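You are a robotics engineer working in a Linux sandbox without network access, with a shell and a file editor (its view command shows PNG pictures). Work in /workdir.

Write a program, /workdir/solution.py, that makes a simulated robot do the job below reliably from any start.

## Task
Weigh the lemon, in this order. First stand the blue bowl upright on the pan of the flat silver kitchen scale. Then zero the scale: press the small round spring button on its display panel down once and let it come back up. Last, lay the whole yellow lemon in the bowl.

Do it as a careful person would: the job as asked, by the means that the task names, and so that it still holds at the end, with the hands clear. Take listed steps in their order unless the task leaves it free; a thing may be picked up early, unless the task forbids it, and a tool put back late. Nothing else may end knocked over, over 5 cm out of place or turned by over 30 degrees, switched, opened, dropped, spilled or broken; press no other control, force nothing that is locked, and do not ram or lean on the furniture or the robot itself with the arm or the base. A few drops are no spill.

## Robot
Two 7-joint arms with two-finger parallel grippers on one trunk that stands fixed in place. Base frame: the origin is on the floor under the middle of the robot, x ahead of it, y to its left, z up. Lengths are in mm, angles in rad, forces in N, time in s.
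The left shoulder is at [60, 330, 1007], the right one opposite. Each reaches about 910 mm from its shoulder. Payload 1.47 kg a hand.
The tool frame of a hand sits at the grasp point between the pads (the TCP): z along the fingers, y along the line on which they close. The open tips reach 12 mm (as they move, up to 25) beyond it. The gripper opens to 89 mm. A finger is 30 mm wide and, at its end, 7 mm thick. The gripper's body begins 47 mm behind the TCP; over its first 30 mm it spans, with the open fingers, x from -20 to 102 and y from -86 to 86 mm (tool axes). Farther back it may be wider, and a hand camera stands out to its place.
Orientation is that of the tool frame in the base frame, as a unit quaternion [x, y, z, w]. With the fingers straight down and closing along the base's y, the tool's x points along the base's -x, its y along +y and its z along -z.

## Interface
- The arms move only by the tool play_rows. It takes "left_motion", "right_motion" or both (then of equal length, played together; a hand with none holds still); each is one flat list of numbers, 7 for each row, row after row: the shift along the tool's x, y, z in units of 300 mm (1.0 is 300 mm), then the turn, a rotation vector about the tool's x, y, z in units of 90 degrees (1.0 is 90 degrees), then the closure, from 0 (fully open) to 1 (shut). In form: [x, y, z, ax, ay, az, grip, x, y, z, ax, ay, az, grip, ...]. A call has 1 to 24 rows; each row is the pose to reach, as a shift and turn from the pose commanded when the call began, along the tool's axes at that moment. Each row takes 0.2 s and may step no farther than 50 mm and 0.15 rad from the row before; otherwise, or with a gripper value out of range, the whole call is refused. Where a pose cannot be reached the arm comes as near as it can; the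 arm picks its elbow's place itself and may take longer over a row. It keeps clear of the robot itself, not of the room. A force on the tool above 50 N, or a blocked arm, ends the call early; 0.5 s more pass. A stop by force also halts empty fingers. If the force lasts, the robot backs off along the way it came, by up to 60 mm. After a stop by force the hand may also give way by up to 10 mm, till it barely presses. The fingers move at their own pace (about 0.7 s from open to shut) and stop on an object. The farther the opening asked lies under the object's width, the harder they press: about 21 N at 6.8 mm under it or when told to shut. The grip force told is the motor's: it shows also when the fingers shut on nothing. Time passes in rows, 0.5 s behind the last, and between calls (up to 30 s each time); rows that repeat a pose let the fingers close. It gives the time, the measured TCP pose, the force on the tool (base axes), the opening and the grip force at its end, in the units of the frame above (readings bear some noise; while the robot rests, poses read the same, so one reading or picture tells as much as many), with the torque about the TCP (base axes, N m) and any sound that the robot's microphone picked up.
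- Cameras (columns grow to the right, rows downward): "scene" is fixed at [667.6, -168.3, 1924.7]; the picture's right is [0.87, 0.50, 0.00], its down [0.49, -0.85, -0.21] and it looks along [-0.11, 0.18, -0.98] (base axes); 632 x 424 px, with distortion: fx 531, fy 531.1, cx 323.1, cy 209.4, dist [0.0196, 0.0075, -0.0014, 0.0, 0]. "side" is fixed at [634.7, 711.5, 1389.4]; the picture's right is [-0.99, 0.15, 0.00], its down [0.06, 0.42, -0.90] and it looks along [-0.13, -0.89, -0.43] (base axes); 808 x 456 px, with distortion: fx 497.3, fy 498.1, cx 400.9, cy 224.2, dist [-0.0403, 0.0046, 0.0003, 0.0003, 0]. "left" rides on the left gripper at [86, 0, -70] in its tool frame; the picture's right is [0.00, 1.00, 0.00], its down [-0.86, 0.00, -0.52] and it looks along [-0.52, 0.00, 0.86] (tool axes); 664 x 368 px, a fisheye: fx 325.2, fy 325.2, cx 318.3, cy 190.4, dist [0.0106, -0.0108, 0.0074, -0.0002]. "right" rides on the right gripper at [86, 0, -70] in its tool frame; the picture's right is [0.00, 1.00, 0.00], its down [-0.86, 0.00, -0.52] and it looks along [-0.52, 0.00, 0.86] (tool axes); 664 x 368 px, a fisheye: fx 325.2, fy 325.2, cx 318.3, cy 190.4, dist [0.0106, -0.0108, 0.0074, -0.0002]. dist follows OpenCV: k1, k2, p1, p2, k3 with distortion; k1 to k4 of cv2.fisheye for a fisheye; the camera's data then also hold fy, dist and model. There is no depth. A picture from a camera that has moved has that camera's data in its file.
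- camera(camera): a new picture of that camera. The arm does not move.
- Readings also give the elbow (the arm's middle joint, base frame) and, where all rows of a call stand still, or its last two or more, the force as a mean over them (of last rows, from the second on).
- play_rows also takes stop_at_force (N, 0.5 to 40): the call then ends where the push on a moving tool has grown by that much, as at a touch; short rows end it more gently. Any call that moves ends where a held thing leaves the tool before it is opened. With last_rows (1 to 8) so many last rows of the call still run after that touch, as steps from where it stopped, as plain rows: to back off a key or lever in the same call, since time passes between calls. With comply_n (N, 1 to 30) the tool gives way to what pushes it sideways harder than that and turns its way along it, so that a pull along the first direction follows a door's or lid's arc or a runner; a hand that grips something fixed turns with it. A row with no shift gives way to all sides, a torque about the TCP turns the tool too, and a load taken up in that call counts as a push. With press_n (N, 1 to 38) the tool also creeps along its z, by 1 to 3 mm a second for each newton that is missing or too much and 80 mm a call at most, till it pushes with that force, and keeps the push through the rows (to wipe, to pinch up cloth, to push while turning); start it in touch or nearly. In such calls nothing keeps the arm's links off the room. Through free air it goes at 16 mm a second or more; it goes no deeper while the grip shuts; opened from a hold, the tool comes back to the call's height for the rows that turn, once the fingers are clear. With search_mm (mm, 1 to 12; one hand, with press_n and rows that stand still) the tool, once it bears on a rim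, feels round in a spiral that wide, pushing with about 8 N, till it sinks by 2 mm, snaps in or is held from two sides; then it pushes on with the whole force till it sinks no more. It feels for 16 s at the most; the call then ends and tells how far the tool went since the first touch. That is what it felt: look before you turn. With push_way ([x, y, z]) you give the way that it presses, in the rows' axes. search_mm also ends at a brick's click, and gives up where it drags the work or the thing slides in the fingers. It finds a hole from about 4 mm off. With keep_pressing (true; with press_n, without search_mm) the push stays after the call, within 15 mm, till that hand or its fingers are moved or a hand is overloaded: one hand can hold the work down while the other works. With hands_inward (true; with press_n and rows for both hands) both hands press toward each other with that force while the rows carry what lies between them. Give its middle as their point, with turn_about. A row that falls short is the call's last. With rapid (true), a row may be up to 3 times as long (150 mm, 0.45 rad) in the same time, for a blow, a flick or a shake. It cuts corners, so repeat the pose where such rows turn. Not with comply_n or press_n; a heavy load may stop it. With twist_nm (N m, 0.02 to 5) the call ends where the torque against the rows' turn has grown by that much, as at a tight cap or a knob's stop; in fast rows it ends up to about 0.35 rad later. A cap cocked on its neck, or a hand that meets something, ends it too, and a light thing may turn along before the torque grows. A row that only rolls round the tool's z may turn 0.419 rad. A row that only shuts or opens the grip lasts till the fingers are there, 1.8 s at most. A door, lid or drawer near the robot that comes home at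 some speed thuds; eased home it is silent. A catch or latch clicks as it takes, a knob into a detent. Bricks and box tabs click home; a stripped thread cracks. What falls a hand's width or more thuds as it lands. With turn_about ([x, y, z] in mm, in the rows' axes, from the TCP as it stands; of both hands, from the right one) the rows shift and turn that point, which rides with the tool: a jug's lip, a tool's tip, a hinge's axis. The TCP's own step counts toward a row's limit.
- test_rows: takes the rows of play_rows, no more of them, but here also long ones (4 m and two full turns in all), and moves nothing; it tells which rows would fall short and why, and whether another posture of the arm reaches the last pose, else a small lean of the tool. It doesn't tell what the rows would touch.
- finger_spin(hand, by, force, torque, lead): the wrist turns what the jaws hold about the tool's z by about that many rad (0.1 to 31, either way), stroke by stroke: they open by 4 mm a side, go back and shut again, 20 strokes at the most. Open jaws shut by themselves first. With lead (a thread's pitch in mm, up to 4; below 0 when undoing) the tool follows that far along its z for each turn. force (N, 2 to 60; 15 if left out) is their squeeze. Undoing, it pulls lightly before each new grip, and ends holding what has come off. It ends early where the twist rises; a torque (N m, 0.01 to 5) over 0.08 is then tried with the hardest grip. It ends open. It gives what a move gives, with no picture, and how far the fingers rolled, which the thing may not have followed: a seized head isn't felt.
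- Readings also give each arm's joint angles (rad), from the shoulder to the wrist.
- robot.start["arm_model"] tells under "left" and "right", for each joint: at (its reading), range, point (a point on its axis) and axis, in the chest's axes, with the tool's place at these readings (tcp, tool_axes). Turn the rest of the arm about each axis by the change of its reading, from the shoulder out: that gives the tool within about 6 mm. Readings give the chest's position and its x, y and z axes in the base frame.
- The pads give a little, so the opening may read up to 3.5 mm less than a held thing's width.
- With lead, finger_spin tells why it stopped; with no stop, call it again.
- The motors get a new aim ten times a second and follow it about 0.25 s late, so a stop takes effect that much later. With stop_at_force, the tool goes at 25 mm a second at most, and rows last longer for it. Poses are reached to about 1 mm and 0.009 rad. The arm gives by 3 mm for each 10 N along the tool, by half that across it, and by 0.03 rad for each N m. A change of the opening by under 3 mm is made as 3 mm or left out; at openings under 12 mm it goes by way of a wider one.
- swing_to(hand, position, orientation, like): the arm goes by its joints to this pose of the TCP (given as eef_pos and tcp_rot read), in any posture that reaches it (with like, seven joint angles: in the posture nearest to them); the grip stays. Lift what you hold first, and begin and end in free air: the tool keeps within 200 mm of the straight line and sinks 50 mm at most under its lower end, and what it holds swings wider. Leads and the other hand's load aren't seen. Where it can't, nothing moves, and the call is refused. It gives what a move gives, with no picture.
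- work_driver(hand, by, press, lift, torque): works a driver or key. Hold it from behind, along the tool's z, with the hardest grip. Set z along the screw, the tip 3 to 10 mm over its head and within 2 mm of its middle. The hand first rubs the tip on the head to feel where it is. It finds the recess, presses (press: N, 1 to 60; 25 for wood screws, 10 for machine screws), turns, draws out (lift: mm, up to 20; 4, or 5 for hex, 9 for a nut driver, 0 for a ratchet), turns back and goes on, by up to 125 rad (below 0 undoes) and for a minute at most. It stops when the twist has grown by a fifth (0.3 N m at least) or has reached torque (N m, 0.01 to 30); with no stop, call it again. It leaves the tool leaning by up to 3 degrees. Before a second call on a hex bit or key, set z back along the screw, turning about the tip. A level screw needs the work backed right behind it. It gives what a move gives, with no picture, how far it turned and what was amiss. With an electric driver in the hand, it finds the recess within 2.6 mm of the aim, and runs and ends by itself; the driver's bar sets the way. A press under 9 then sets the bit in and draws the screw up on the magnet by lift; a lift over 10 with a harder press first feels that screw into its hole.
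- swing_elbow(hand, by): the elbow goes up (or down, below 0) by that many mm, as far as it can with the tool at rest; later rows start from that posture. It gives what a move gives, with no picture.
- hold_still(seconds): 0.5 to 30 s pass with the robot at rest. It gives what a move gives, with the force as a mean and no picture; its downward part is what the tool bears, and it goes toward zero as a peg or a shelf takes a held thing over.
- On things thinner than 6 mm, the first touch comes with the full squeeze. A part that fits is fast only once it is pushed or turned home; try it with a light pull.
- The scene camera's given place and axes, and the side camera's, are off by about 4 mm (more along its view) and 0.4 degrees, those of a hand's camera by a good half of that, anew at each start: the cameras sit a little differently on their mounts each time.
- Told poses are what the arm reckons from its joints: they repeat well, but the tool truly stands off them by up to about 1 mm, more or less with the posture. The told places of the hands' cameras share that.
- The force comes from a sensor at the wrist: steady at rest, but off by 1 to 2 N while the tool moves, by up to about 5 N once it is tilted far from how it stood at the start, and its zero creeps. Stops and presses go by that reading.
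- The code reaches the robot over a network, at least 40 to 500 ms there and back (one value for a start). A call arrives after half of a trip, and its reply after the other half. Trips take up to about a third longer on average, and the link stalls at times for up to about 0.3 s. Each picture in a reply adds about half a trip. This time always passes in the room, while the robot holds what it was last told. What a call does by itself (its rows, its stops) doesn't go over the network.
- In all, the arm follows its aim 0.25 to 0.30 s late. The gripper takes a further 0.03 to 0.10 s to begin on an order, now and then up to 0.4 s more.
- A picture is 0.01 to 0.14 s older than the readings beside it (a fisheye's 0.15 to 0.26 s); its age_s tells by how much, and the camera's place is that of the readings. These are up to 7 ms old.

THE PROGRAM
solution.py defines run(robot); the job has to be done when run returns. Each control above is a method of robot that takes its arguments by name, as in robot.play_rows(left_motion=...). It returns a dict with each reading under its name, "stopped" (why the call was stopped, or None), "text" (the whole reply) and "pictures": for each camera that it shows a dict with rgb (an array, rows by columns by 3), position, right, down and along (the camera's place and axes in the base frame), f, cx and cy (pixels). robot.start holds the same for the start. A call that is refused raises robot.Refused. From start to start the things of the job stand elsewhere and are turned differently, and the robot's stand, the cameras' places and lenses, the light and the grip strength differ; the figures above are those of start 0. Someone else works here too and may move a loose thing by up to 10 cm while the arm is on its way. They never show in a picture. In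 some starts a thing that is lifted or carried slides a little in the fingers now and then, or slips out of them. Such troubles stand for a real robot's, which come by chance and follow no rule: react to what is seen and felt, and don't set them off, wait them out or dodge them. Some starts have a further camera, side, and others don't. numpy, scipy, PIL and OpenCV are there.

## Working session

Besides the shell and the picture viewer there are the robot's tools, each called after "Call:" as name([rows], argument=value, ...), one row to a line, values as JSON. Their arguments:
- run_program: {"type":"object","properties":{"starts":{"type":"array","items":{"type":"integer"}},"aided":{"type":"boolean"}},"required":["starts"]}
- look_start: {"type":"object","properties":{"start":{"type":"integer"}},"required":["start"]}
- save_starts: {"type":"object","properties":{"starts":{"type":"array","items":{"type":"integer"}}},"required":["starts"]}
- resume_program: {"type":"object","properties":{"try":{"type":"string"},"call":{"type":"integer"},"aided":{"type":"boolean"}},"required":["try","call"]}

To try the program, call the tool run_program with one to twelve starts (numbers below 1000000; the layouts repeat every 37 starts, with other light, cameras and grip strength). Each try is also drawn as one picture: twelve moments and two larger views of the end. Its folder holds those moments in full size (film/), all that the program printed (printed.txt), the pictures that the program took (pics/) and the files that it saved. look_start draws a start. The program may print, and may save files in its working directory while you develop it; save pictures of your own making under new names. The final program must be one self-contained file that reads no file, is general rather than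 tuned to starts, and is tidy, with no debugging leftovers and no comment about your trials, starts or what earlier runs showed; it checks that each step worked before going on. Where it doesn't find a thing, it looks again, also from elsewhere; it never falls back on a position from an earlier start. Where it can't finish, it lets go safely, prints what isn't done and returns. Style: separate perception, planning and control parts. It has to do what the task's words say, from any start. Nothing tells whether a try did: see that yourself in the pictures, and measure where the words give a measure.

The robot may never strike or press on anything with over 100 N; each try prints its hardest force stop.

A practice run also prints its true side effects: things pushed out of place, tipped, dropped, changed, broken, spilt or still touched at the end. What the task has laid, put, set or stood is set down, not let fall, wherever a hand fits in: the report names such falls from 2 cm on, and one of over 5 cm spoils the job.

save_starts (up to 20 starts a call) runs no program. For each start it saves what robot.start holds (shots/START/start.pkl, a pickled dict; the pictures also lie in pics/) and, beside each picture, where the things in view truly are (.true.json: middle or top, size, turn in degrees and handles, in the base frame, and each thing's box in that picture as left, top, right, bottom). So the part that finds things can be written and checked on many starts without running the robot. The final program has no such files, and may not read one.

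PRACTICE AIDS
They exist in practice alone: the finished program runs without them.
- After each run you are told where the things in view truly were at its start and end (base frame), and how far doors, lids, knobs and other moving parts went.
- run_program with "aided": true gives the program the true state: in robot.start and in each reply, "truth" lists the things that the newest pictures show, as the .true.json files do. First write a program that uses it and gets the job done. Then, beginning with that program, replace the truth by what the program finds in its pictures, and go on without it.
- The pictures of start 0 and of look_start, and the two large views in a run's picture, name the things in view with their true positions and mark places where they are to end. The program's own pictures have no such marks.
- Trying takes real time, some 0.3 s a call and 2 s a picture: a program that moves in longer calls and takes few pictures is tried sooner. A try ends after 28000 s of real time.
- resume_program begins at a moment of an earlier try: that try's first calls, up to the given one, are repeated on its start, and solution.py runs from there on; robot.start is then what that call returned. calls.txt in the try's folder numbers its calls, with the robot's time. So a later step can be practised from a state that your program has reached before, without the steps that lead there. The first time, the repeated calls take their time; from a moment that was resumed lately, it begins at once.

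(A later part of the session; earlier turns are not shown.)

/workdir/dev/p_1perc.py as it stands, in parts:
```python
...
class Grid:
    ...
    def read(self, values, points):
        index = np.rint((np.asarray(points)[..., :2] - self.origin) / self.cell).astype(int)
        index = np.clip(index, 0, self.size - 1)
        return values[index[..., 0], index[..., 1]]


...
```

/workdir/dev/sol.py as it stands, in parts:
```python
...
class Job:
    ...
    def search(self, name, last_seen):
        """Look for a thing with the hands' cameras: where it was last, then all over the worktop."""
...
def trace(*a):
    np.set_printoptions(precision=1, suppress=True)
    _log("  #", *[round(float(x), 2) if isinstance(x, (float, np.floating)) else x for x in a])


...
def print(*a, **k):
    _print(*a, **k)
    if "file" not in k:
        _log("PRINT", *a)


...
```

View /workdir/dev/z.png

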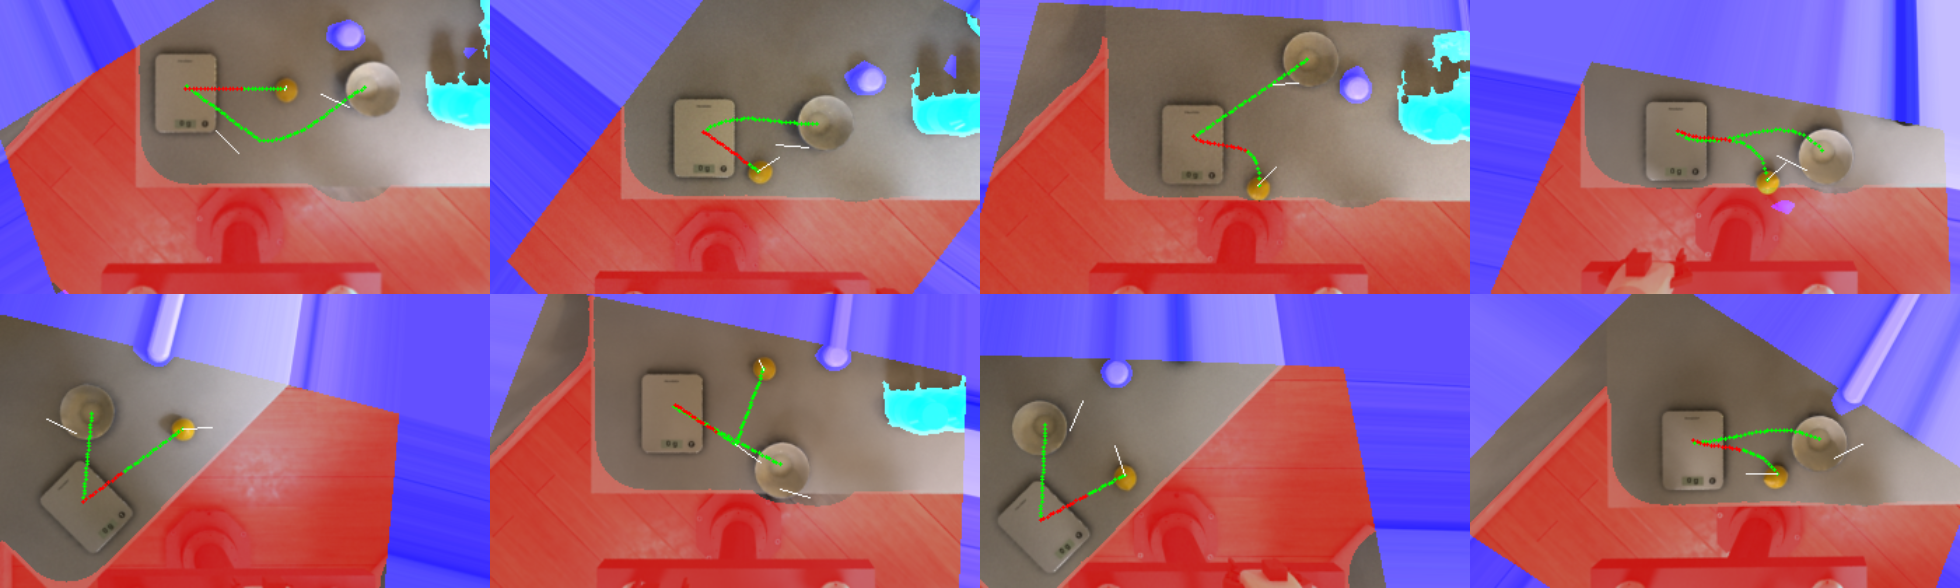

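Call:
run_program(starts=[9,11,14,15,18,19,37,38,40,41,42,43], aided=true)

```text
start 9: the program ran to its end; ended at 177 s after 101 calls; force stops 0; side effects: none; picture: runs/006_start9/film.png
truly, at the start (base frame, mm): cereal bowl middle [815.0, -88.0, 949.0], turned 154.0 degrees; kitchen scale pan top [657.0, 163.0, 933.0], turned -90.0 degrees; kitchen scale tare button middle [553.0, 108.0, 934.0], slid to -0.0 (shut 0.0, open 2.0); lemon middle [564.0, -193.0, 941.0], turned 122.0 degrees
truly, at the end (base frame, mm): cereal bowl middle [659.0, 167.0, 967.0], turned 173.0 degrees; kitchen scale pan top [657.0, 163.0, 933.0], turned -90.0 degrees; kitchen scale tare button middle [553.0, 108.0, 934.0], slid to -0.0 (shut 0.0, open 2.0); lemon middle [669.0, 154.0, 967.0], turned -128.0 degrees
truly, parts that move: kitchen scale tare button slides from 0 (shut) to 2 (open) mm: -0 at the start, -0 to 2 on the way, -0 at the end; baking drawer slides from 0 (shut) to 400 (open) mm: 0 at the start, 0 to 0 on the way, 0 at the end; dial turns from 0 (shut) to 355 (open) degrees: 0 at the start, 0 to 0 on the way, 0 at the end; pantry drawer slides from 0 (shut) to 400 (open) mm: 0 at the start, 0 to 0 on the way, 0 at the end
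Done: the bowl stands on the zeroed scale with the lemon in it.

start 11: the program ran to its end; ended at 165 s after 100 calls; force stops 0; side effects: none; picture: runs/006_start11/film.png
truly, at the start (base frame, mm): cereal bowl middle [852.0, -152.0, 949.0], turned 178.0 degrees; kitchen scale pan top [654.0, 93.0, 933.0], turned -90.0 degrees; kitchen scale tare button middle [550.0, 38.0, 934.0], slid to -0.0 (shut 0.0, open 2.0); lemon middle [608.0, -153.0, 941.0], turned 108.0 degrees; kitchen scale middle [636.0, 93.0, 924.0], turned -90.0 degrees
truly, at the end (base frame, mm): cereal bowl middle [657.0, 96.0, 967.0], turned -162.0 degrees; kitchen scale pan top [654.0, 93.0, 933.0], turned -90.0 degrees; kitchen scale tare button middle [550.0, 38.0, 934.0], slid to -0.0 (shut 0.0, open 2.0); lemon middle [656.0, 98.0, 967.0], turned 120.0 degrees
truly, parts that move: kitchen scale tare button slides from 0 (shut) to 2 (open) mm: -0 at the start, -0 to 2 on the way, -0 at the end; baking drawer slides from 0 (shut) to 400 (open) mm: 0 at the start, 0 to 0 on the way, 0 at the end; dial turns from 0 (shut) to 355 (open) degrees: 0 at the start, 0 to 0 on the way, 0 at the end; pantry drawer slides from 0 (shut) to 400 (open) mm: 0 at the start, 0 to 0 on the way, 0 at the end
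Done: the bowl stands on the zeroed scale with the lemon in it.

start 14: the program ran to its end; ended at 178 s after 115 calls; force stops 0; side effects: none; picture: runs/006_start14/film.png
truly, at the start (base frame, mm): cereal bowl middle [742.0, -123.0, 949.0], turned -153.0 degrees; kitchen scale pan top [596.0, 106.0, 933.0], turned -90.0 degrees; kitchen scale tare button middle [492.0, 51.0, 934.0], slid to -0.0 (shut 0.0, open 2.0); lemon middle [499.0, -152.0, 941.0], turned -86.0 degrees; kitchen scale middle [578.0, 106.0, 924.0], turned -90.0 degrees
truly, at the end (base frame, mm): cereal bowl middle [598.0, 109.0, 967.0], turned -135.0 degrees; kitchen scale pan top [596.0, 106.0, 933.0], turned -90.0 degrees; kitchen scale tare button middle [492.0, 51.0, 934.0], slid to -0.0 (shut 0.0, open 2.0); lemon middle [592.0, 111.0, 968.0], turned -60.0 degrees; green jar lid middle [670.0, -515.0, 1075.0], turned -82.0 degrees
truly, parts that move: kitchen scale tare button slides from 0 (shut) to 2 (open) mm: -0 at the start, -0 to 2 on the way, -0 at the end; baking drawer slides from 0 (shut) to 400 (open) mm: 0 at the start, 0 to 0 on the way, 0 at the end; dial turns from 0 (shut) to 355 (open) degrees: 0 at the start, 0 to 0 on the way, 0 at the end; pantry drawer slides from 0 (shut) to 400 (open) mm: 0 at the start, 0 to 0 on the way, 0 at the end
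Done: the bowl stands on the zeroed scale with the lemon in it.

start 15: the program ran to its end; ended at 183 s after 117 calls; force stops 0; side effects: none; picture: runs/006_start15/film.png
truly, at the start (base frame, mm): cereal bowl middle [598.0, -160.0, 949.0], turned -113.0 degrees; kitchen scale pan top [599.0, 221.0, 933.0], turned -90.0 degrees; kitchen scale tare button middle [495.0, 166.0, 934.0], slid to -0.0 (shut 0.0, open 2.0); lemon middle [523.0, -16.0, 941.0], turned 53.0 degrees
truly, at the end (base frame, mm): cereal bowl middle [600.0, 216.0, 967.0], turned -90.0 degrees; kitchen scale pan top [599.0, 221.0, 933.0], turned -90.0 degrees; kitchen scale tare button middle [495.0, 166.0, 934.0], slid to -0.0 (shut 0.0, open 2.0); lemon middle [597.0, 216.0, 967.0], turned 71.0 degrees; green jar lid middle [670.0, -515.0, 1075.0], turned -82.0 degrees
truly, parts that move: kitchen scale tare button slides from 0 (shut) to 2 (open) mm: -0 at the start, -0 to 2 on the way, -0 at the end; baking drawer slides from 0 (shut) to 400 (open) mm: 0 at the start, 0 to 0 on the way, 0 at the end; dial turns from 0 (shut) to 355 (open) degrees: 0 at the start, 0 to 0 on the way, 0 at the end; pantry drawer slides from 0 (shut) to 400 (open) mm: 0 at the start, 0 to 0 on the way, 0 at the end
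Done: the bowl stands on the zeroed scale with the lemon in it.

start 18: the program ran to its end; ended at 173 s after 100 calls; force stops 0; side effects: none; picture: runs/006_start18/film.png
truly, at the start (base frame, mm): cereal bowl middle [623.0, -299.0, 949.0], turned 11.0 degrees; kitchen scale pan top [615.0, 55.0, 933.0], turned -90.0 degrees; kitchen scale tare button middle [512.0, 0.0, 934.0], slid to -0.0 (shut 0.0, open 2.0); lemon middle [524.0, -180.0, 941.0], turned 26.0 degrees; kitchen scale middle [597.0, 55.0, 924.0], turned -90.0 degrees
truly, at the end (base frame, mm): cereal bowl middle [617.0, 54.0, 967.0], turned 52.0 degrees; kitchen scale pan top [615.0, 55.0, 933.0], turned -90.0 degrees; kitchen scale tare button middle [512.0, 0.0, 934.0], slid to -0.0 (shut 0.0, open 2.0); lemon middle [611.0, 51.0, 967.0], turned 38.0 degrees
truly, parts that move: kitchen scale tare button slides from 0 (shut) to 2 (open) mm: -0 at the start, -0 to 2 on the way, -0 at the end; baking drawer slides from 0 (shut) to 400 (open) mm: 0 at the start, 0 to 0 on the way, 0 at the end; dial turns from 0 (shut) to 355 (open) degrees: 0 at the start, 0 to 0 on the way, 0 at the end; pantry drawer slides from 0 (shut) to 400 (open) mm: 0 at the start, 0 to 0 on the way, 0 at the end
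Done: the bowl stands on the zeroed scale with the lemon in it.

start 19: the program ran to its end; ended at 162 s after 98 calls; force stops 0; side effects: none; picture: runs/006_start19/film.png
truly, at the start (base frame, mm): cereal bowl middle [701.0, -93.0, 949.0], turned -63.0 degrees; kitchen scale pan top [667.0, 223.0, 933.0], turned -90.0 degrees; kitchen scale tare button middle [563.0, 168.0, 934.0], slid to -0.0 (shut 0.0, open 2.0); lemon middle [557.0, 13.0, 941.0], turned -37.0 degrees
truly, at the end (base frame, mm): cereal bowl middle [669.0, 222.0, 967.0], turned -43.0 degrees; kitchen scale pan top [667.0, 223.0, 933.0], turned -90.0 degrees; kitchen scale tare button middle [563.0, 168.0, 934.0], slid to -0.0 (shut 0.0, open 2.0); lemon middle [665.0, 224.0, 967.0], turned -79.0 degrees
truly, parts that move: kitchen scale tare button slides from 0 (shut) to 2 (open) mm: -0 at the start, -0 to 2 on the way, -0 at the end; baking drawer slides from 0 (shut) to 400 (open) mm: 0 at the start, 0 to 0 on the way, 0 at the end; dial turns from 0 (shut) to 355 (open) degrees: 0 at the start, 0 to 0 on the way, 0 at the end; pantry drawer slides from 0 (shut) to 400 (open) mm: 0 at the start, 0 to 0 on the way, 0 at the end
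Done: the bowl stands on the zeroed scale with the lemon in it.

start 37: the program ran to its end; ended at 172 s after 100 calls; force stops 0; side effects: none; picture: runs/006_start37/film.png
truly, at the start (base frame, mm): cereal bowl middle [810.0, -59.0, 949.0], turned 57.0 degrees; kitchen scale pan top [601.0, 110.0, 933.0], turned -90.0 degrees; kitchen scale tare button middle [497.0, 55.0, 934.0], slid to -0.0 (shut 0.0, open 2.0); lemon middle [562.0, -235.0, 941.0], turned 144.0 degrees
truly, at the end (base frame, mm): cereal bowl middle [603.0, 111.0, 967.0], turned 78.0 degrees; kitchen scale pan top [601.0, 110.0, 933.0], turned -90.0 degrees; kitchen scale tare button middle [497.0, 55.0, 934.0], slid to -0.0 (shut 0.0, open 2.0); lemon middle [593.0, 114.0, 967.0], turned 165.0 degrees; green jar lid middle [670.0, -515.0, 1075.0], turned -82.0 degrees
truly, parts that move: kitchen scale tare button slides from 0 (shut) to 2 (open) mm: -0 at the start, -0 to 2 on the way, -0 at the end; baking drawer slides from 0 (shut) to 400 (open) mm: 0 at the start, 0 to 0 on the way, 0 at the end; dial turns from 0 (shut) to 355 (open) degrees: 0 at the start, 0 to 0 on the way, 0 at the end; pantry drawer slides from 0 (shut) to 400 (open) mm: 0 at the start, 0 to 0 on the way, 0 at the end
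Done: the bowl stands on the zeroed scale with the lemon in it.

start 38: the program ran to its end; ended at 176 s after 97 calls; force stops 0; side effects: none; picture: runs/006_start38/film.png
truly, at the start (base frame, mm): cereal bowl middle [617.0, -360.0, 949.0], turned -131.0 degrees; kitchen scale pan top [661.0, 159.0, 933.0], turned -90.0 degrees; kitchen scale tare button middle [557.0, 104.0, 934.0], slid to -0.0 (shut 0.0, open 2.0); lemon middle [731.0, -116.0, 941.0], turned 118.0 degrees; kitchen scale middle [643.0, 159.0, 924.0], turned -90.0 degrees
truly, at the end (base frame, mm): cereal bowl middle [664.0, 162.0, 967.0], turned -92.0 degrees; kitchen scale pan top [661.0, 159.0, 933.0], turned -90.0 degrees; kitchen scale tare button middle [557.0, 104.0, 934.0], slid to -0.0 (shut 0.0, open 2.0); lemon middle [651.0, 164.0, 967.0], turned 141.0 degrees
truly, parts that move: kitchen scale tare button slides from 0 (shut) to 2 (open) mm: -0 at the start, -0 to 2 on the way, -0 at the end; baking drawer slides from 0 (shut) to 400 (open) mm: 0 at the start, 0 to 0 on the way, 0 at the end; dial turns from 0 (shut) to 355 (open) degrees: 0 at the start, 0 to 0 on the way, 0 at the end; pantry drawer slides from 0 (shut) to 400 (open) mm: 0 at the start, 0 to 0 on the way, 0 at the end
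Done: the bowl stands on the zeroed scale with the lemon in it.

start 40: the program ran to its end; ended at 169 s after 96 calls; force stops 0; side effects: none; picture: runs/006_start40/film.png
truly, at the start (base frame, mm): cereal bowl middle [686.0, -222.0, 949.0], turned 151.0 degrees; kitchen scale pan top [661.0, 101.0, 933.0], turned -90.0 degrees; kitchen scale tare button middle [557.0, 46.0, 934.0], slid to -0.0 (shut 0.0, open 2.0); lemon middle [548.0, -55.0, 941.0], turned -124.0 degrees
truly, at the end (base frame, mm): cereal bowl middle [657.0, 103.0, 967.0], turned 170.0 degrees; kitchen scale pan top [661.0, 101.0, 933.0], turned -90.0 degrees; kitchen scale tare button middle [557.0, 46.0, 934.0], slid to -0.0 (shut 0.0, open 2.0); lemon middle [653.0, 100.0, 967.0], turned -97.0 degrees
truly, parts that move: kitchen scale tare button slides from 0 (shut) to 2 (open) mm: -0 at the start, -0 to 2 on the way, -0 at the end; baking drawer slides from 0 (shut) to 400 (open) mm: 0 at the start, 0 to 0 on the way, 0 at the end; dial turns from 0 (shut) to 355 (open) degrees: 0 at the start, 0 to 0 on the way, 0 at the end; pantry drawer slides from 0 (shut) to 400 (open) mm: 0 at the start, 0 to 0 on the way, 0 at the end
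Done: the bowl stands on the zeroed scale with the lemon in it.

start 41: the program ran to its end; ended at 155 s after 97 calls; force stops 0; side effects: none; picture: runs/006_start41/film.png
truly, at the start (base frame, mm): cereal bowl middle [736.0, -175.0, 949.0], turned -125.0 degrees; kitchen scale pan top [614.0, 53.0, 933.0], turned -90.0 degrees; kitchen scale tare button middle [510.0, -2.0, 934.0], slid to -0.0 (shut 0.0, open 2.0); lemon middle [502.0, -102.0, 941.0], turned -124.0 degrees; kitchen scale middle [596.0, 53.0, 924.0], turned -90.0 degrees
truly, at the end (base frame, mm): cereal bowl middle [618.0, 55.0, 967.0], turned -104.0 degrees; kitchen scale pan top [614.0, 53.0, 933.0], turned -90.0 degrees; kitchen scale tare button middle [510.0, -2.0, 934.0], slid to -0.0 (shut 0.0, open 2.0); lemon middle [614.0, 57.0, 967.0], turned -103.0 degrees
truly, parts that move: kitchen scale tare button slides from 0 (shut) to 2 (open) mm: -0 at the start, -0 to 2 on the way, -0 at the end; baking drawer slides from 0 (shut) to 400 (open) mm: 0 at the start, 0 to 0 on the way, 0 at the end; dial turns from 0 (shut) to 355 (open) degrees: 0 at the start, 0 to 0 on the way, 0 at the end; pantry drawer slides from 0 (shut) to 400 (open) mm: 0 at the start, 0 to 0 on the way, 0 at the end
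Done: the bowl stands on the zeroed scale with the lemon in it.

start 42: the program ran to its end; ended at 201 s after 117 calls; force stops 0; side effects: none; picture: runs/006_start42/film.png
truly, at the start (base frame, mm): cereal bowl middle [656.0, -168.0, 949.0], turned 40.0 degrees; kitchen scale pan top [734.0, 173.0, 933.0], turned -90.0 degrees; kitchen scale tare button middle [630.0, 118.0, 934.0], slid to -0.0 (shut 0.0, open 2.0); lemon middle [801.0, -46.0, 941.0], turned -107.0 degrees
truly, at the end (base frame, mm): cereal bowl middle [733.0, 173.0, 967.0], turned 88.0 degrees; kitchen scale pan top [734.0, 173.0, 933.0], turned -90.0 degrees; kitchen scale tare button middle [630.0, 118.0, 934.0], slid to -0.0 (shut 0.0, open 2.0); lemon middle [741.0, 168.0, 969.0], turned -125.0 degrees
truly, parts that move: kitchen scale tare button slides from 0 (shut) to 2 (open) mm: -0 at the start, -0 to 2 on the way, -0 at the end; baking drawer slides from 0 (shut) to 400 (open) mm: 0 at the start, 0 to 0 on the way, 0 at the end; dial turns from 0 (shut) to 355 (open) degrees: 0 at the start, 0 to 0 on the way, 0 at the end; pantry drawer slides from 0 (shut) to 400 (open) mm: 0 at the start, 0 to 0 on the way, 0 at the end
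Done: the bowl stands on the zeroed scale with the lemon in it.

start 43: the program ran to its end; ended at 201 s after 117 calls; force stops 0; side effects: none; picture: runs/006_start43/film.png
truly, at the start (base frame, mm): cereal bowl middle [866.0, -237.0, 949.0], turned 115.0 degrees; kitchen scale pan top [647.0, 86.0, 933.0], turned -90.0 degrees; kitchen scale tare button middle [543.0, 31.0, 934.0], slid to -0.0 (shut 0.0, open 2.0); lemon middle [509.0, -99.0, 941.0], turned -110.0 degrees; kitchen scale middle [629.0, 86.0, 924.0], turned -90.0 degrees
truly, at the end (base frame, mm): cereal bowl middle [646.0, 84.0, 967.0], turned 132.0 degrees; kitchen scale pan top [647.0, 86.0, 933.0], turned -90.0 degrees; kitchen scale tare button middle [543.0, 31.0, 934.0], slid to -0.0 (shut 0.0, open 2.0); lemon middle [645.0, 73.0, 969.0], turned 18.0 degrees
truly, parts that move: kitchen scale tare button slides from 0 (shut) to 2 (open) mm: -0 at the start, -0 to 2 on the way, -0 at the end; baking drawer slides from 0 (shut) to 400 (open) mm: 0 at the start, 0 to 0 on the way, 0 at the end; dial turns from 0 (shut) to 355 (open) degrees: 0 at the start, 0 to 0 on the way, 0 at the end; pantry drawer slides from 0 (shut) to 400 (open) mm: 0 at the start, 0 to 0 on the way, 0 at the end
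Done: the bowl stands on the zeroed scale with the lemon in it.
```

```bash
cd /workdir
cat > dev/scan.py <<'E'
import sys,glob,re,numpy as np
for run in sorted(glob.glob(sys.argv[1])):
    L=open(run+'/trace.txt').read().splitlines(); out=[]; T={}; cam=''; err={}; held=False; last={}; ops=[]; press=[]; maxF=0
    for i,l in enumerate(L):
        if l.startswith('  c '):
            cam=l.split()[2]; n=l.split()[1]
            T={m[0]:np.array(eval(m[1])) for m in re.findall(r'(bowl|pan|lemon)(\[.*?\])t',l)}
            for k,p in T.items():
                if k in last and np.linalg.norm(p-last[k])>8 and not held: out.append(f'{k} jumped {p-last[k]} @{n}')
                last[k]=p
            if held and not (6<op<70): held=False
        elif l.startswith('  # detect'):
            k=l.split()[2]
            if 'None' in l.split()[3]: out.append(f'no {k} in {cam}@{n}')
            else:
                p=np.array([float(x) for x in re.findall(r'-?\d+\.\d*',l)[:3]]); kk={'scale':'pan'}.get(k,k)
                if kk in T: e=np.linalg.norm((p-T[kk])[:2]); key=k[0]+cam[0].replace('l','h').replace('r','h'); err[key]=max(err.get(key,0),e)
        elif l.startswith('  # held'):
            if 'None' in l: out.append(f'held none@{n}')
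            elif 'bowl' in T:
                p=np.array([float(x) for x in re.findall(r'-?\d+\.\d*',l)[:3]]); err['held']=max(err.get('held',0),np.linalg.norm(p-T['bowl']-[0,0,34]))
        elif l.startswith('  # plan'): held=True; ops.append([]); 
        elif l.startswith('  # pressed'): out.append(l.strip()[2:]) if 'True False' not in l else 0
        elif l.startswith('  # delivery None') or l.startswith('  !') or (l.startswith('PRINT') and 'Done' not in l): out.append(l.strip()[:90])
        elif l.startswith('  . '):
            op=float(re.search(r' o(-?[\d.]+)',l).group(1)); F=np.array(eval(re.search(r'F(\[.*?\])',l).group(1))); maxF=max(maxF,np.linalg.norm(F))
            if held and ops:
                if ops[-1] and op>ops[-1][-1]+6: held=False; last={}
                elif not ops[-1] or abs(op-ops[-1][-1])>0.3: ops[-1].append(op)
            x=l.split(' o')[1].split(' ',1)[1:] if ' o' in l else []
            x=re.search(r' o-?[\d.]+(.*)',l).group(1).strip()
            if 'click' in x: press.append(F[2])
            elif x and 'changed by as much' not in x: out.append(l.split()[1]+': '+x[:70])
    print(run[5:],'err',{k:round(float(v)) for k,v in err.items()},'grip',ops,'click',[float(p) for p in press],'maxF %.0f'%maxF,out)
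E
python3 dev/scan.py 'runs/00[56]*'
```

```text
005_start10 err {'ss': 14, 'bs': 11, 'ls': 13, 'bh': 4, 'held': 5, 'sh': 1, 'lh': 3} grip [[13.2], [11.5], [55.5, 54.0]] click [2.0] maxF 5 []
005_start12 err {'ss': 4, 'bs': 3, 'ls': 3, 'sh': 4, 'bh': 8, 'held': 14, 'lh': 5} grip [[12.5, 11.5], [56.0]] click [1.8] maxF 5 ['bowl jumped [-34. -67.   0.] @21']
005_start13 err {'ss': 12, 'bs': 9, 'ls': 9, 'sh': 2, 'bh': 6, 'held': 11, 'lh': 4} grip [[12.5], [56.9]] click [3.0] maxF 6 []
005_start16 err {'ss': 3, 'bs': 2, 'ls': 4, 'sh': 4, 'bh': 4, 'held': 4, 'lh': 4} grip [[12.7], [56.4, 56.0], [55.2]] click [1.9] maxF 6 []
005_start17 err {'ss': 7, 'bs': 7, 'ls': 8, 'sh': 2, 'bh': 6, 'held': 6, 'lh': 4} grip [[11.9], [56.7]] click [2.5] maxF 4 []
005_start2 err {'ss': 6, 'bs': 6, 'ls': 7, 'bh': 3, 'held': 3, 'sh': 3, 'lh': 3} grip [[12.4], [12.8, 12.4], [55.9]] click [2.5] maxF 5 []
005_start7 err {'ss': 7, 'bs': 7, 'ls': 10, 'sh': 2, 'bh': 2, 'held': 1, 'lh': 2} grip [[12.5], [56.0]] click [2.8] maxF 5 []
005_start8 err {'ss': 7, 'bs': 6, 'ls': 6, 'sh': 7, 'bh': 6, 'held': 13, 'lh': 4} grip [[11.5], [54.5]] click [1.8] maxF 6 []
006_start11 err {'ss': 5, 'bs': 7, 'ls': 6, 'sh': 3, 'bh': 2, 'held': 3, 'lh': 4} grip [[13.3], [54.7, 54.4]] click [2.5] maxF 5 []
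006_start14 err {'ss': 2, 'bs': 4, 'ls': 2, 'sh': 3, 'bh': 3, 'held': 3, 'lh': 4} grip [[12.4], [57.2, 56.8, 57.2]] click [2.3] maxF 8 ['bowl jumped [-39. -72.   0.] @21']
006_start15 err {'ss': 4, 'bs': 3, 'ls': 3, 'sh': 4, 'bh': 5, 'held': 5, 'lh': 5} grip [[12.0, 11.6], [55.5]] click [3.1] maxF 5 ['bowl jumped [42. 74.  0.] @21']
006_start18 err {'ss': 2, 'bs': 1, 'ls': 2, 'sh': 4, 'bh': 3, 'held': 6, 'lh': 4} grip [[11.9], [55.1]] click [3.1] maxF 6 []
006_start19 err {'ss': 7, 'bs': 5, 'ls': 8, 'sh': 2, 'bh': 3, 'held': 4, 'lh': 4} grip [[12.8], [55.7]] click [2.7] maxF 6 []
006_start37 err {'ss': 8, 'bs': 10, 'ls': 6, 'sh': 2, 'bh': 2, 'held': 2, 'lh': 3} grip [[13.0, 12.2], [58.0]] click [2.2] maxF 6 []
006_start38 err {'ss': 11, 'bs': 13, 'ls': 10, 'sh': 3, 'bh': 3, 'held': 4, 'lh': 3} grip [[11.8], [57.4, 56.2, 55.9]] click [2.7] maxF 4 []
006_start40 err {'ss': 11, 'bs': 9, 'ls': 8, 'sh': 2, 'bh': 3, 'held': 4, 'lh': 5} grip [[12.2, 11.8], [54.3, 53.6]] click [2.8] maxF 6 []
006_start41 err {'ss': 5, 'bs': 5, 'ls': 4, 'sh': 5, 'bh': 5, 'held': 5, 'lh': 4} grip [[12.7], [55.9]] click [1.8] maxF 5 []
006_start42 err {'ss': 4, 'bs': 6, 'ls': 5, 'sh': 4, 'bh': 6, 'held': 10, 'lh': 5} grip [[12.4, 10.4], [55.2, 54.8]] click [2.9] maxF 6 ['bowl jumped [ 85. -17.   0.] @21']
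006_start43 err {'ss': 4, 'bs': 5, 'ls': 3, 'sh': 6, 'bh': 5, 'held': 7, 'lh': 3} grip [[13.3], [56.6]] click [2.7] maxF 6 ['bowl jumped [ 35. -78.   0.] @21']
006_start9 err {'ss': 5, 'bs': 6, 'ls': 7, 'sh': 3, 'bh': 2, 'held': 5, 'lh': 7} grip [[12.0], [55.2]] click [3.1] maxF 6 []
```

Call:
run_program(starts=[39,44,45,46,47,48,49,50,51,52,53,54], aided=true)

```text
start 39: the program ran to its end; ended at 208 s after 132 calls; force stops 0; side effects: none; picture: runs/007_start39/film.png
truly, at the start (base frame, mm): cereal bowl middle [786.0, -351.0, 949.0], turned 122.0 degrees; kitchen scale pan top [791.0, 159.0, 933.0], turned -90.0 degrees; kitchen scale tare button middle [687.0, 104.0, 934.0], slid to -0.0 (shut 0.0, open 2.0); lemon middle [783.0, -123.0, 941.0], turned 109.0 degrees
truly, at the end (base frame, mm): cereal bowl middle [792.0, 160.0, 967.0], turned 161.0 degrees; kitchen scale pan top [791.0, 159.0, 933.0], turned -90.0 degrees; kitchen scale tare button middle [687.0, 104.0, 934.0], slid to -0.0 (shut 0.0, open 2.0); lemon middle [792.0, 160.0, 967.0], turned 89.0 degrees
truly, parts that move: kitchen scale tare button slides from 0 (shut) to 2 (open) mm: -0 at the start, -0 to 2 on the way, -0 at the end; dial turns from 0 (shut) to 355 (open) degrees: 0 at the start, 0 to 0 on the way, 0 at the end; pantry drawer slides from 0 (shut) to 400 (open) mm: 0 at the start, 0 to 0 on the way, 0 at the end; baking drawer slides from 0 (shut) to 400 (open) mm: 0 at the start, 0 to 0 on the way, 0 at the end
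Done: the bowl stands on the zeroed scale with the lemon in it.

start 44: the program ran to its end; ended at 189 s after 100 calls; force stops 0; side effects: none; picture: runs/007_start44/film.png
truly, at the start (base frame, mm): cereal bowl middle [758.0, -61.0, 949.0], turned 166.0 degrees; kitchen scale pan top [648.0, 172.0, 933.0], turned -90.0 degrees; kitchen scale tare button middle [544.0, 117.0, 934.0], slid to -0.0 (shut 0.0, open 2.0); lemon middle [500.0, -190.0, 941.0], turned -109.0 degrees
truly, at the end (base frame, mm): cereal bowl middle [656.0, 173.0, 967.0], turned -169.0 degrees; kitchen scale pan top [648.0, 172.0, 933.0], turned -90.0 degrees; kitchen scale tare button middle [544.0, 117.0, 934.0], slid to -0.0 (shut 0.0, open 2.0); lemon middle [652.0, 172.0, 967.0], turned -102.0 degrees
truly, parts that move: kitchen scale tare button slides from 0 (shut) to 2 (open) mm: -0 at the start, -0 to 2 on the way, -0 at the end; baking drawer slides from 0 (shut) to 400 (open) mm: 0 at the start, 0 to 0 on the way, 0 at the end; dial turns from 0 (shut) to 355 (open) degrees: 0 at the start, 0 to 0 on the way, 0 at the end; pantry drawer slides from 0 (shut) to 400 (open) mm: 0 at the start, 0 to 0 on the way, 0 at the end
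Done: the bowl stands on the zeroed scale with the lemon in it.

start 45: the program ran to its end; ended at 162 s after 98 calls; force stops 0; side effects: none; picture: runs/007_start45/film.png
truly, at the start (base frame, mm): cereal bowl middle [608.0, -315.0, 949.0], turned -148.0 degrees; kitchen scale pan top [658.0, 97.0, 933.0], turned -90.0 degrees; kitchen scale tare button middle [554.0, 42.0, 934.0], slid to -0.0 (shut 0.0, open 2.0); lemon middle [526.0, -159.0, 941.0], turned -122.0 degrees
truly, at the end (base frame, mm): cereal bowl middle [664.0, 96.0, 967.0], turned -111.0 degrees; kitchen scale pan top [658.0, 97.0, 933.0], turned -90.0 degrees; kitchen scale tare button middle [554.0, 42.0, 934.0], slid to -0.0 (shut 0.0, open 2.0); lemon middle [663.0, 100.0, 967.0], turned -136.0 degrees
truly, parts that move: kitchen scale tare button slides from 0 (shut) to 2 (open) mm: -0 at the start, -0 to 2 on the way, -0 at the end; baking drawer slides from 0 (shut) to 400 (open) mm: 0 at the start, 0 to 0 on the way, 0 at the end; dial turns from 0 (shut) to 355 (open) degrees: 0 at the start, 0 to 0 on the way, 0 at the end; pantry drawer slides from 0 (shut) to 400 (open) mm: 0 at the start, 0 to 0 on the way, 0 at the end
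Done: the bowl stands on the zeroed scale with the lemon in it.

start 46: the program ran to its end; ended at 199 s after 116 calls; force stops 0; side effects: none; picture: runs/007_start46/film.png
truly, at the start (base frame, mm): cereal bowl middle [815.0, -88.0, 949.0], turned 154.0 degrees; kitchen scale pan top [657.0, 163.0, 933.0], turned -90.0 degrees; kitchen scale tare button middle [553.0, 108.0, 934.0], slid to -0.0 (shut 0.0, open 2.0); lemon middle [564.0, -193.0, 941.0], turned 122.0 degrees
truly, at the end (base frame, mm): cereal bowl middle [659.0, 164.0, 967.0], turned 172.0 degrees; kitchen scale pan top [657.0, 163.0, 933.0], turned -90.0 degrees; kitchen scale tare button middle [553.0, 108.0, 934.0], slid to -0.0 (shut 0.0, open 2.0); lemon middle [655.0, 167.0, 967.0], turned 143.0 degrees
truly, parts that move: kitchen scale tare button slides from 0 (shut) to 2 (open) mm: -0 at the start, -0 to 2 on the way, -0 at the end; baking drawer slides from 0 (shut) to 400 (open) mm: 0 at the start, 0 to 0 on the way, 0 at the end; dial turns from 0 (shut) to 355 (open) degrees: 0 at the start, 0 to 0 on the way, 0 at the end; pantry drawer slides from 0 (shut) to 400 (open) mm: 0 at the start, 0 to 0 on the way, 0 at the end
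Done: the bowl stands on the zeroed scale with the lemon in it.

start 47: the program ran to its end; ended at 168 s after 110 calls; force stops 0; side effects: none; picture: runs/007_start47/film.png
truly, at the start (base frame, mm): cereal bowl middle [873.0, -39.0, 949.0], turned -112.0 degrees; kitchen scale pan top [775.0, 214.0, 933.0], turned -90.0 degrees; kitchen scale tare button middle [671.0, 159.0, 934.0], slid to -0.0 (shut 0.0, open 2.0); lemon middle [593.0, -110.0, 941.0], turned -89.0 degrees
truly, at the end (base frame, mm): cereal bowl middle [776.0, 216.0, 967.0], turned -95.0 degrees; kitchen scale pan top [775.0, 214.0, 933.0], turned -90.0 degrees; kitchen scale tare button middle [671.0, 159.0, 934.0], slid to -0.0 (shut 0.0, open 2.0); lemon middle [773.0, 213.0, 967.0], turned -80.0 degrees
truly, parts that move: kitchen scale tare button slides from 0 (shut) to 2 (open) mm: -0 at the start, -0 to 2 on the way, -0 at the end; dial turns from 0 (shut) to 355 (open) degrees: 0 at the start, 0 to 0 on the way, 0 at the end; baking drawer slides from 0 (shut) to 400 (open) mm: 0 at the start, 0 to 0 on the way, 0 at the end; pantry drawer slides from 0 (shut) to 400 (open) mm: 0 at the start, 0 to 0 on the way, 0 at the end
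Done: the bowl stands on the zeroed scale with the lemon in it.

start 48: the program ran to its end; ended at 175 s after 97 calls; force stops 0; side effects: none; picture: runs/007_start48/film.png
truly, at the start (base frame, mm): cereal bowl middle [852.0, -152.0, 949.0], turned 178.0 degrees; kitchen scale pan top [654.0, 93.0, 933.0], turned -90.0 degrees; kitchen scale tare button middle [550.0, 38.0, 934.0], slid to -0.0 (shut 0.0, open 2.0); lemon middle [608.0, -153.0, 941.0], turned 108.0 degrees
truly, at the end (base frame, mm): cereal bowl middle [655.0, 97.0, 967.0], turned -165.0 degrees; kitchen scale pan top [654.0, 93.0, 933.0], turned -90.0 degrees; kitchen scale tare button middle [550.0, 38.0, 934.0], slid to -0.0 (shut 0.0, open 2.0); lemon middle [655.0, 97.0, 967.0], turned 93.0 degrees
truly, parts that move: kitchen scale tare button slides from 0 (shut) to 2 (open) mm: -0 at the start, -0 to 1.7 on the way, -0 at the end; baking drawer slides from 0 (shut) to 400 (open) mm: 0 at the start, 0 to 0 on the way, 0 at the end; dial turns from 0 (shut) to 355 (open) degrees: 0 at the start, 0 to 0 on the way, 0 at the end; pantry drawer slides from 0 (shut) to 400 (open) mm: 0 at the start, 0 to 0 on the way, 0 at the end
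Done: the bowl stands on the zeroed scale with the lemon in it.

start 49: the program ran to its end; ended at 174 s after 102 calls; force stops 0; side effects: none; picture: runs/007_start49/film.png
truly, at the start (base frame, mm): cereal bowl middle [623.0, -269.0, 949.0], turned 153.0 degrees; kitchen scale pan top [714.0, 105.0, 933.0], turned -90.0 degrees; kitchen scale tare button middle [610.0, 50.0, 934.0], slid to -0.0 (shut 0.0, open 2.0); lemon middle [802.0, -122.0, 941.0], turned 92.0 degrees
truly, at the end (base frame, mm): cereal bowl middle [710.0, 99.0, 967.0], turned 174.0 degrees; kitchen scale pan top [714.0, 105.0, 933.0], turned -90.0 degrees; kitchen scale tare button middle [610.0, 50.0, 934.0], slid to -0.0 (shut 0.0, open 2.0); lemon middle [713.0, 102.0, 967.0], turned 143.0 degrees
truly, parts that move: kitchen scale tare button slides from 0 (shut) to 2 (open) mm: -0 at the start, -0 to 2 on the way, -0 at the end; baking drawer slides from 0 (shut) to 400 (open) mm: 0 at the start, 0 to 0 on the way, 0 at the end; dial turns from 0 (shut) to 355 (open) degrees: 0 at the start, 0 to 0 on the way, 0 at the end; pantry drawer slides from 0 (shut) to 400 (open) mm: 0 at the start, 0 to 0 on the way, 0 at the end
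Done: the bowl stands on the zeroed scale with the lemon in it.

start 50: the program ran to its end; ended at 150 s after 99 calls; force stops 0; side effects: none; picture: runs/007_start50/film.png
truly, at the start (base frame, mm): cereal bowl middle [697.0, 445.0, 949.0], turned 68.0 degrees; kitchen scale pan top [447.0, 472.0, 933.0], turned -45.0 degrees; kitchen scale tare button middle [412.0, 359.0, 934.0], slid to -0.0 (shut 0.0, open 2.0); lemon middle [650.0, 186.0, 941.0], turned 28.0 degrees; kitchen scale middle [434.0, 459.0, 924.0], turned -45.0 degrees
truly, at the end (base frame, mm): cereal bowl middle [450.0, 462.0, 967.0], turned 47.0 degrees; kitchen scale pan top [447.0, 472.0, 933.0], turned -45.0 degrees; kitchen scale tare button middle [412.0, 359.0, 934.0], slid to -0.0 (shut 0.0, open 2.0); lemon middle [450.0, 464.0, 967.0], turned 53.0 degrees; kitchen scale middle [434.0, 459.0, 924.0], turned -45.0 degrees
truly, parts that move: kitchen scale tare button slides from 0 (shut) to 2 (open) mm: -0 at the start, -0 to 2 on the way, -0 at the end; baking drawer slides from 0 (shut) to 400 (open) mm: 0 at the start, 0 to 0 on the way, 0 at the end; dial turns from 0 (shut) to 355 (open) degrees: 0 at the start, 0 to 0 on the way, 0 at the end; pantry drawer slides from 0 (shut) to 400 (open) mm: 0 at the start, 0 to 0 on the way, 0 at the end
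Done: the bowl stands on the zeroed scale with the lemon in it.

start 51: the program ran to its end; ended at 157 s after 100 calls; force stops 0; side effects: none; picture: runs/007_start51/film.png
truly, at the start (base frame, mm): cereal bowl middle [742.0, -123.0, 949.0], turned -153.0 degrees; kitchen scale pan top [596.0, 106.0, 933.0], turned -90.0 degrees; kitchen scale tare button middle [492.0, 51.0, 934.0], slid to -0.0 (shut 0.0, open 2.0); lemon middle [499.0, -152.0, 941.0], turned -86.0 degrees; kitchen scale middle [578.0, 106.0, 924.0], turned -90.0 degrees
truly, at the end (base frame, mm): cereal bowl middle [593.0, 108.0, 967.0], turned -133.0 degrees; kitchen scale pan top [596.0, 106.0, 933.0], turned -90.0 degrees; kitchen scale tare button middle [492.0, 51.0, 934.0], slid to -0.0 (shut 0.0, open 2.0); lemon middle [587.0, 106.0, 968.0], turned -57.0 degrees; green jar lid middle [670.0, -515.0, 1075.0], turned -82.0 degrees
truly, parts that move: kitchen scale tare button slides from 0 (shut) to 2 (open) mm: -0 at the start, -0 to 2 on the way, -0 at the end; baking drawer slides from 0 (shut) to 400 (open) mm: 0 at the start, 0 to 0 on the way, 0 at the end; dial turns from 0 (shut) to 355 (open) degrees: 0 at the start, 0 to 0 on the way, 0 at the end; pantry drawer slides from 0 (shut) to 400 (open) mm: 0 at the start, 0 to 0 on the way, 0 at the end
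Done: the bowl stands on the zeroed scale with the lemon in it.

start 52: the program ran to its end; ended at 170 s after 99 calls; force stops 0; side effects: none; picture: runs/007_start52/film.png
truly, at the start (base frame, mm): cereal bowl middle [598.0, -160.0, 949.0], turned -113.0 degrees; kitchen scale pan top [599.0, 221.0, 933.0], turned -90.0 degrees; kitchen scale tare button middle [495.0, 166.0, 934.0], slid to -0.0 (shut 0.0, open 2.0); lemon middle [523.0, -16.0, 941.0], turned 53.0 degrees; kitchen scale middle [581.0, 221.0, 924.0], turned -90.0 degrees
truly, at the end (base frame, mm): cereal bowl middle [607.0, 225.0, 967.0], turned -93.0 degrees; kitchen scale pan top [599.0, 221.0, 933.0], turned -90.0 degrees; kitchen scale tare button middle [495.0, 166.0, 934.0], slid to -0.0 (shut 0.0, open 2.0); lemon middle [605.0, 228.0, 967.0], turned 75.0 degrees; green jar lid middle [670.0, -515.0, 1075.0], turned -82.0 degrees
truly, parts that move: kitchen scale tare button slides from 0 (shut) to 2 (open) mm: -0 at the start, -0 to 2 on the way, -0 at the end; baking drawer slides from 0 (shut) to 400 (open) mm: 0 at the start, 0 to 0 on the way, 0 at the end; dial turns from 0 (shut) to 355 (open) degrees: 0 at the start, 0 to 0 on the way, 0 at the end; pantry drawer slides from 0 (shut) to 400 (open) mm: 0 at the start, 0 to 0 on the way, 0 at the end
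Done: the bowl stands on the zeroed scale with the lemon in it.

start 53: the program ran to its end; ended at 257 s after 131 calls; force stops 0; side effects: none; picture: runs/007_start53/film.png
truly, at the start (base frame, mm): cereal bowl middle [551.0, -128.0, 949.0], turned 41.0 degrees; kitchen scale pan top [715.0, 176.0, 933.0], turned -90.0 degrees; kitchen scale tare button middle [611.0, 120.0, 934.0], slid to -0.0 (shut 0.0, open 2.0); lemon middle [823.0, -82.0, 941.0], turned 143.0 degrees
truly, at the end (base frame, mm): cereal bowl middle [715.0, 173.0, 967.0], turned 81.0 degrees; kitchen scale pan top [715.0, 176.0, 933.0], turned -90.0 degrees; kitchen scale tare button middle [611.0, 120.0, 934.0], slid to -0.0 (shut 0.0, open 2.0); lemon middle [710.0, 176.0, 969.0], turned 138.0 degrees
truly, parts that move: kitchen scale tare button slides from 0 (shut) to 2 (open) mm: -0 at the start, -0 to 2 on the way, -0 at the end; baking drawer slides from 0 (shut) to 400 (open) mm: 0 at the start, 0 to 0 on the way, 0 at the end; dial turns from 0 (shut) to 355 (open) degrees: 0 at the start, 0 to 0 on the way, 0 at the end; pantry drawer slides from 0 (shut) to 400 (open) mm: 0 at the start, 0 to 0 on the way, 0 at the end
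Done: the bowl stands on the zeroed scale with the lemon in it.

start 54: the program ran to its end; ended at 156 s after 100 calls; force stops 0; side effects: none; picture: runs/007_start54/film.png
truly, at the start (base frame, mm): cereal bowl middle [667.0, 506.0, 949.0], turned 149.0 degrees; kitchen scale pan top [397.0, 519.0, 933.0], turned -45.0 degrees; kitchen scale tare button middle [362.0, 406.0, 934.0], slid to -0.0 (shut 0.0, open 2.0); lemon middle [526.0, 277.0, 941.0], turned 133.0 degrees; kitchen scale middle [384.0, 506.0, 924.0], turned -45.0 degrees
truly, at the end (base frame, mm): cereal bowl middle [398.0, 521.0, 967.0], turned -174.0 degrees; kitchen scale pan top [397.0, 519.0, 933.0], turned -45.0 degrees; kitchen scale tare button middle [362.0, 406.0, 934.0], slid to -0.0 (shut 0.0, open 2.0); lemon middle [397.0, 518.0, 967.0], turned 166.0 degrees; kitchen scale middle [384.0, 506.0, 924.0], turned -45.0 degrees
truly, parts that move: kitchen scale tare button slides from 0 (shut) to 2 (open) mm: -0 at the start, -0 to 2 on the way, -0 at the end; baking drawer slides from 0 (shut) to 400 (open) mm: 0 at the start, 0 to 0 on the way, 0 at the end; dial turns from 0 (shut) to 355 (open) degrees: 0 at the start, 0 to 0 on the way, 0 at the end; pantry drawer slides from 0 (shut) to 400 (open) mm: 0 at the start, 0 to 0 on the way, 0 at the end
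Done: the bowl stands on the zeroed scale with the lemon in it.
```

```bash
cd /workdir && python3 dev/scan.py 'runs/007*'
```

```text
007_start39 err {'ss': 7, 'bs': 6, 'ls': 6, 'bh': 3, 'held': 4, 'sh': 3, 'lh': 4} grip [[12.8], [12.8], [56.4]] click [2.6] maxF 4 []
007_start44 err {'ss': 6, 'bs': 6, 'ls': 6, 'sh': 3, 'bh': 4, 'held': 5, 'lh': 4} grip [[11.6], [57.2, 56.8]] click [2.4] maxF 8 []
007_start45 err {'ss': 2, 'bs': 1, 'ls': 2, 'sh': 3, 'bh': 7, 'held': 8, 'lh': 1} grip [[12.1, 11.5], [54.7, 54.4, 54.0, 54.4]] click [3.2] maxF 5 []
007_start46 err {'ss': 6, 'bs': 7, 'ls': 5, 'sh': 4, 'bh': 4, 'held': 4, 'lh': 3} grip [[12.2], [56.0, 54.1]] click [2.4] maxF 6 ['bowl jumped [-59.   2.   0.] @21']
007_start47 err {'ss': 3, 'bs': 5, 'ls': 8, 'bh': 5, 'held': 5, 'sh': 5, 'lh': 6} grip [[12.3], [56.0]] click [3.0] maxF 6 ['bowl jumped [-85.  18.   0.] @17']
007_start48 err {'ss': 11, 'bs': 9, 'ls': 9, 'sh': 4, 'bh': 3, 'held': 3, 'lh': 2} grip [[12.9], [54.7, 54.4]] click [2.9] maxF 5 []
007_start49 err {'ss': 6, 'bs': 3, 'ls': 4, 'sh': 4, 'bh': 4, 'held': 3, 'lh': 5} grip [[12.5], [56.4, 61.2]] click [2.7] maxF 6 []
007_start50 err {'ss': 1, 'bs': 2, 'ls': 3, 'sh': 3, 'bh': 6, 'held': 9, 'lh': 1} grip [[12.0], [56.4, 55.9, 56.4]] click [3.3] maxF 5 []
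007_start51 err {'ss': 4, 'bs': 6, 'ls': 6, 'sh': 4, 'bh': 5, 'held': 4, 'lh': 3} grip [[11.8], [56.2, 55.9, 56.2]] click [2.6] maxF 6 []
007_start52 err {'ss': 2, 'bs': 2, 'ls': 5, 'sh': 3, 'bh': 6, 'held': 7, 'lh': 4} grip [[12.5], [56.0]] click [1.9] maxF 4 []
007_start53 err {'ss': 8, 'bs': 9, 'ls': 9, 'sh': 4, 'bh': 3, 'held': 3, 'lh': 5} grip [[12.9], [56.6], [56.2]] click [2.5] maxF 5 []
007_start54 err {'ss': 9, 'bs': 7, 'ls': 9, 'sh': 3, 'bh': 4, 'held': 4, 'lh': 6} grip [[12.3], [56.1]] click [2.0] maxF 7 []
```

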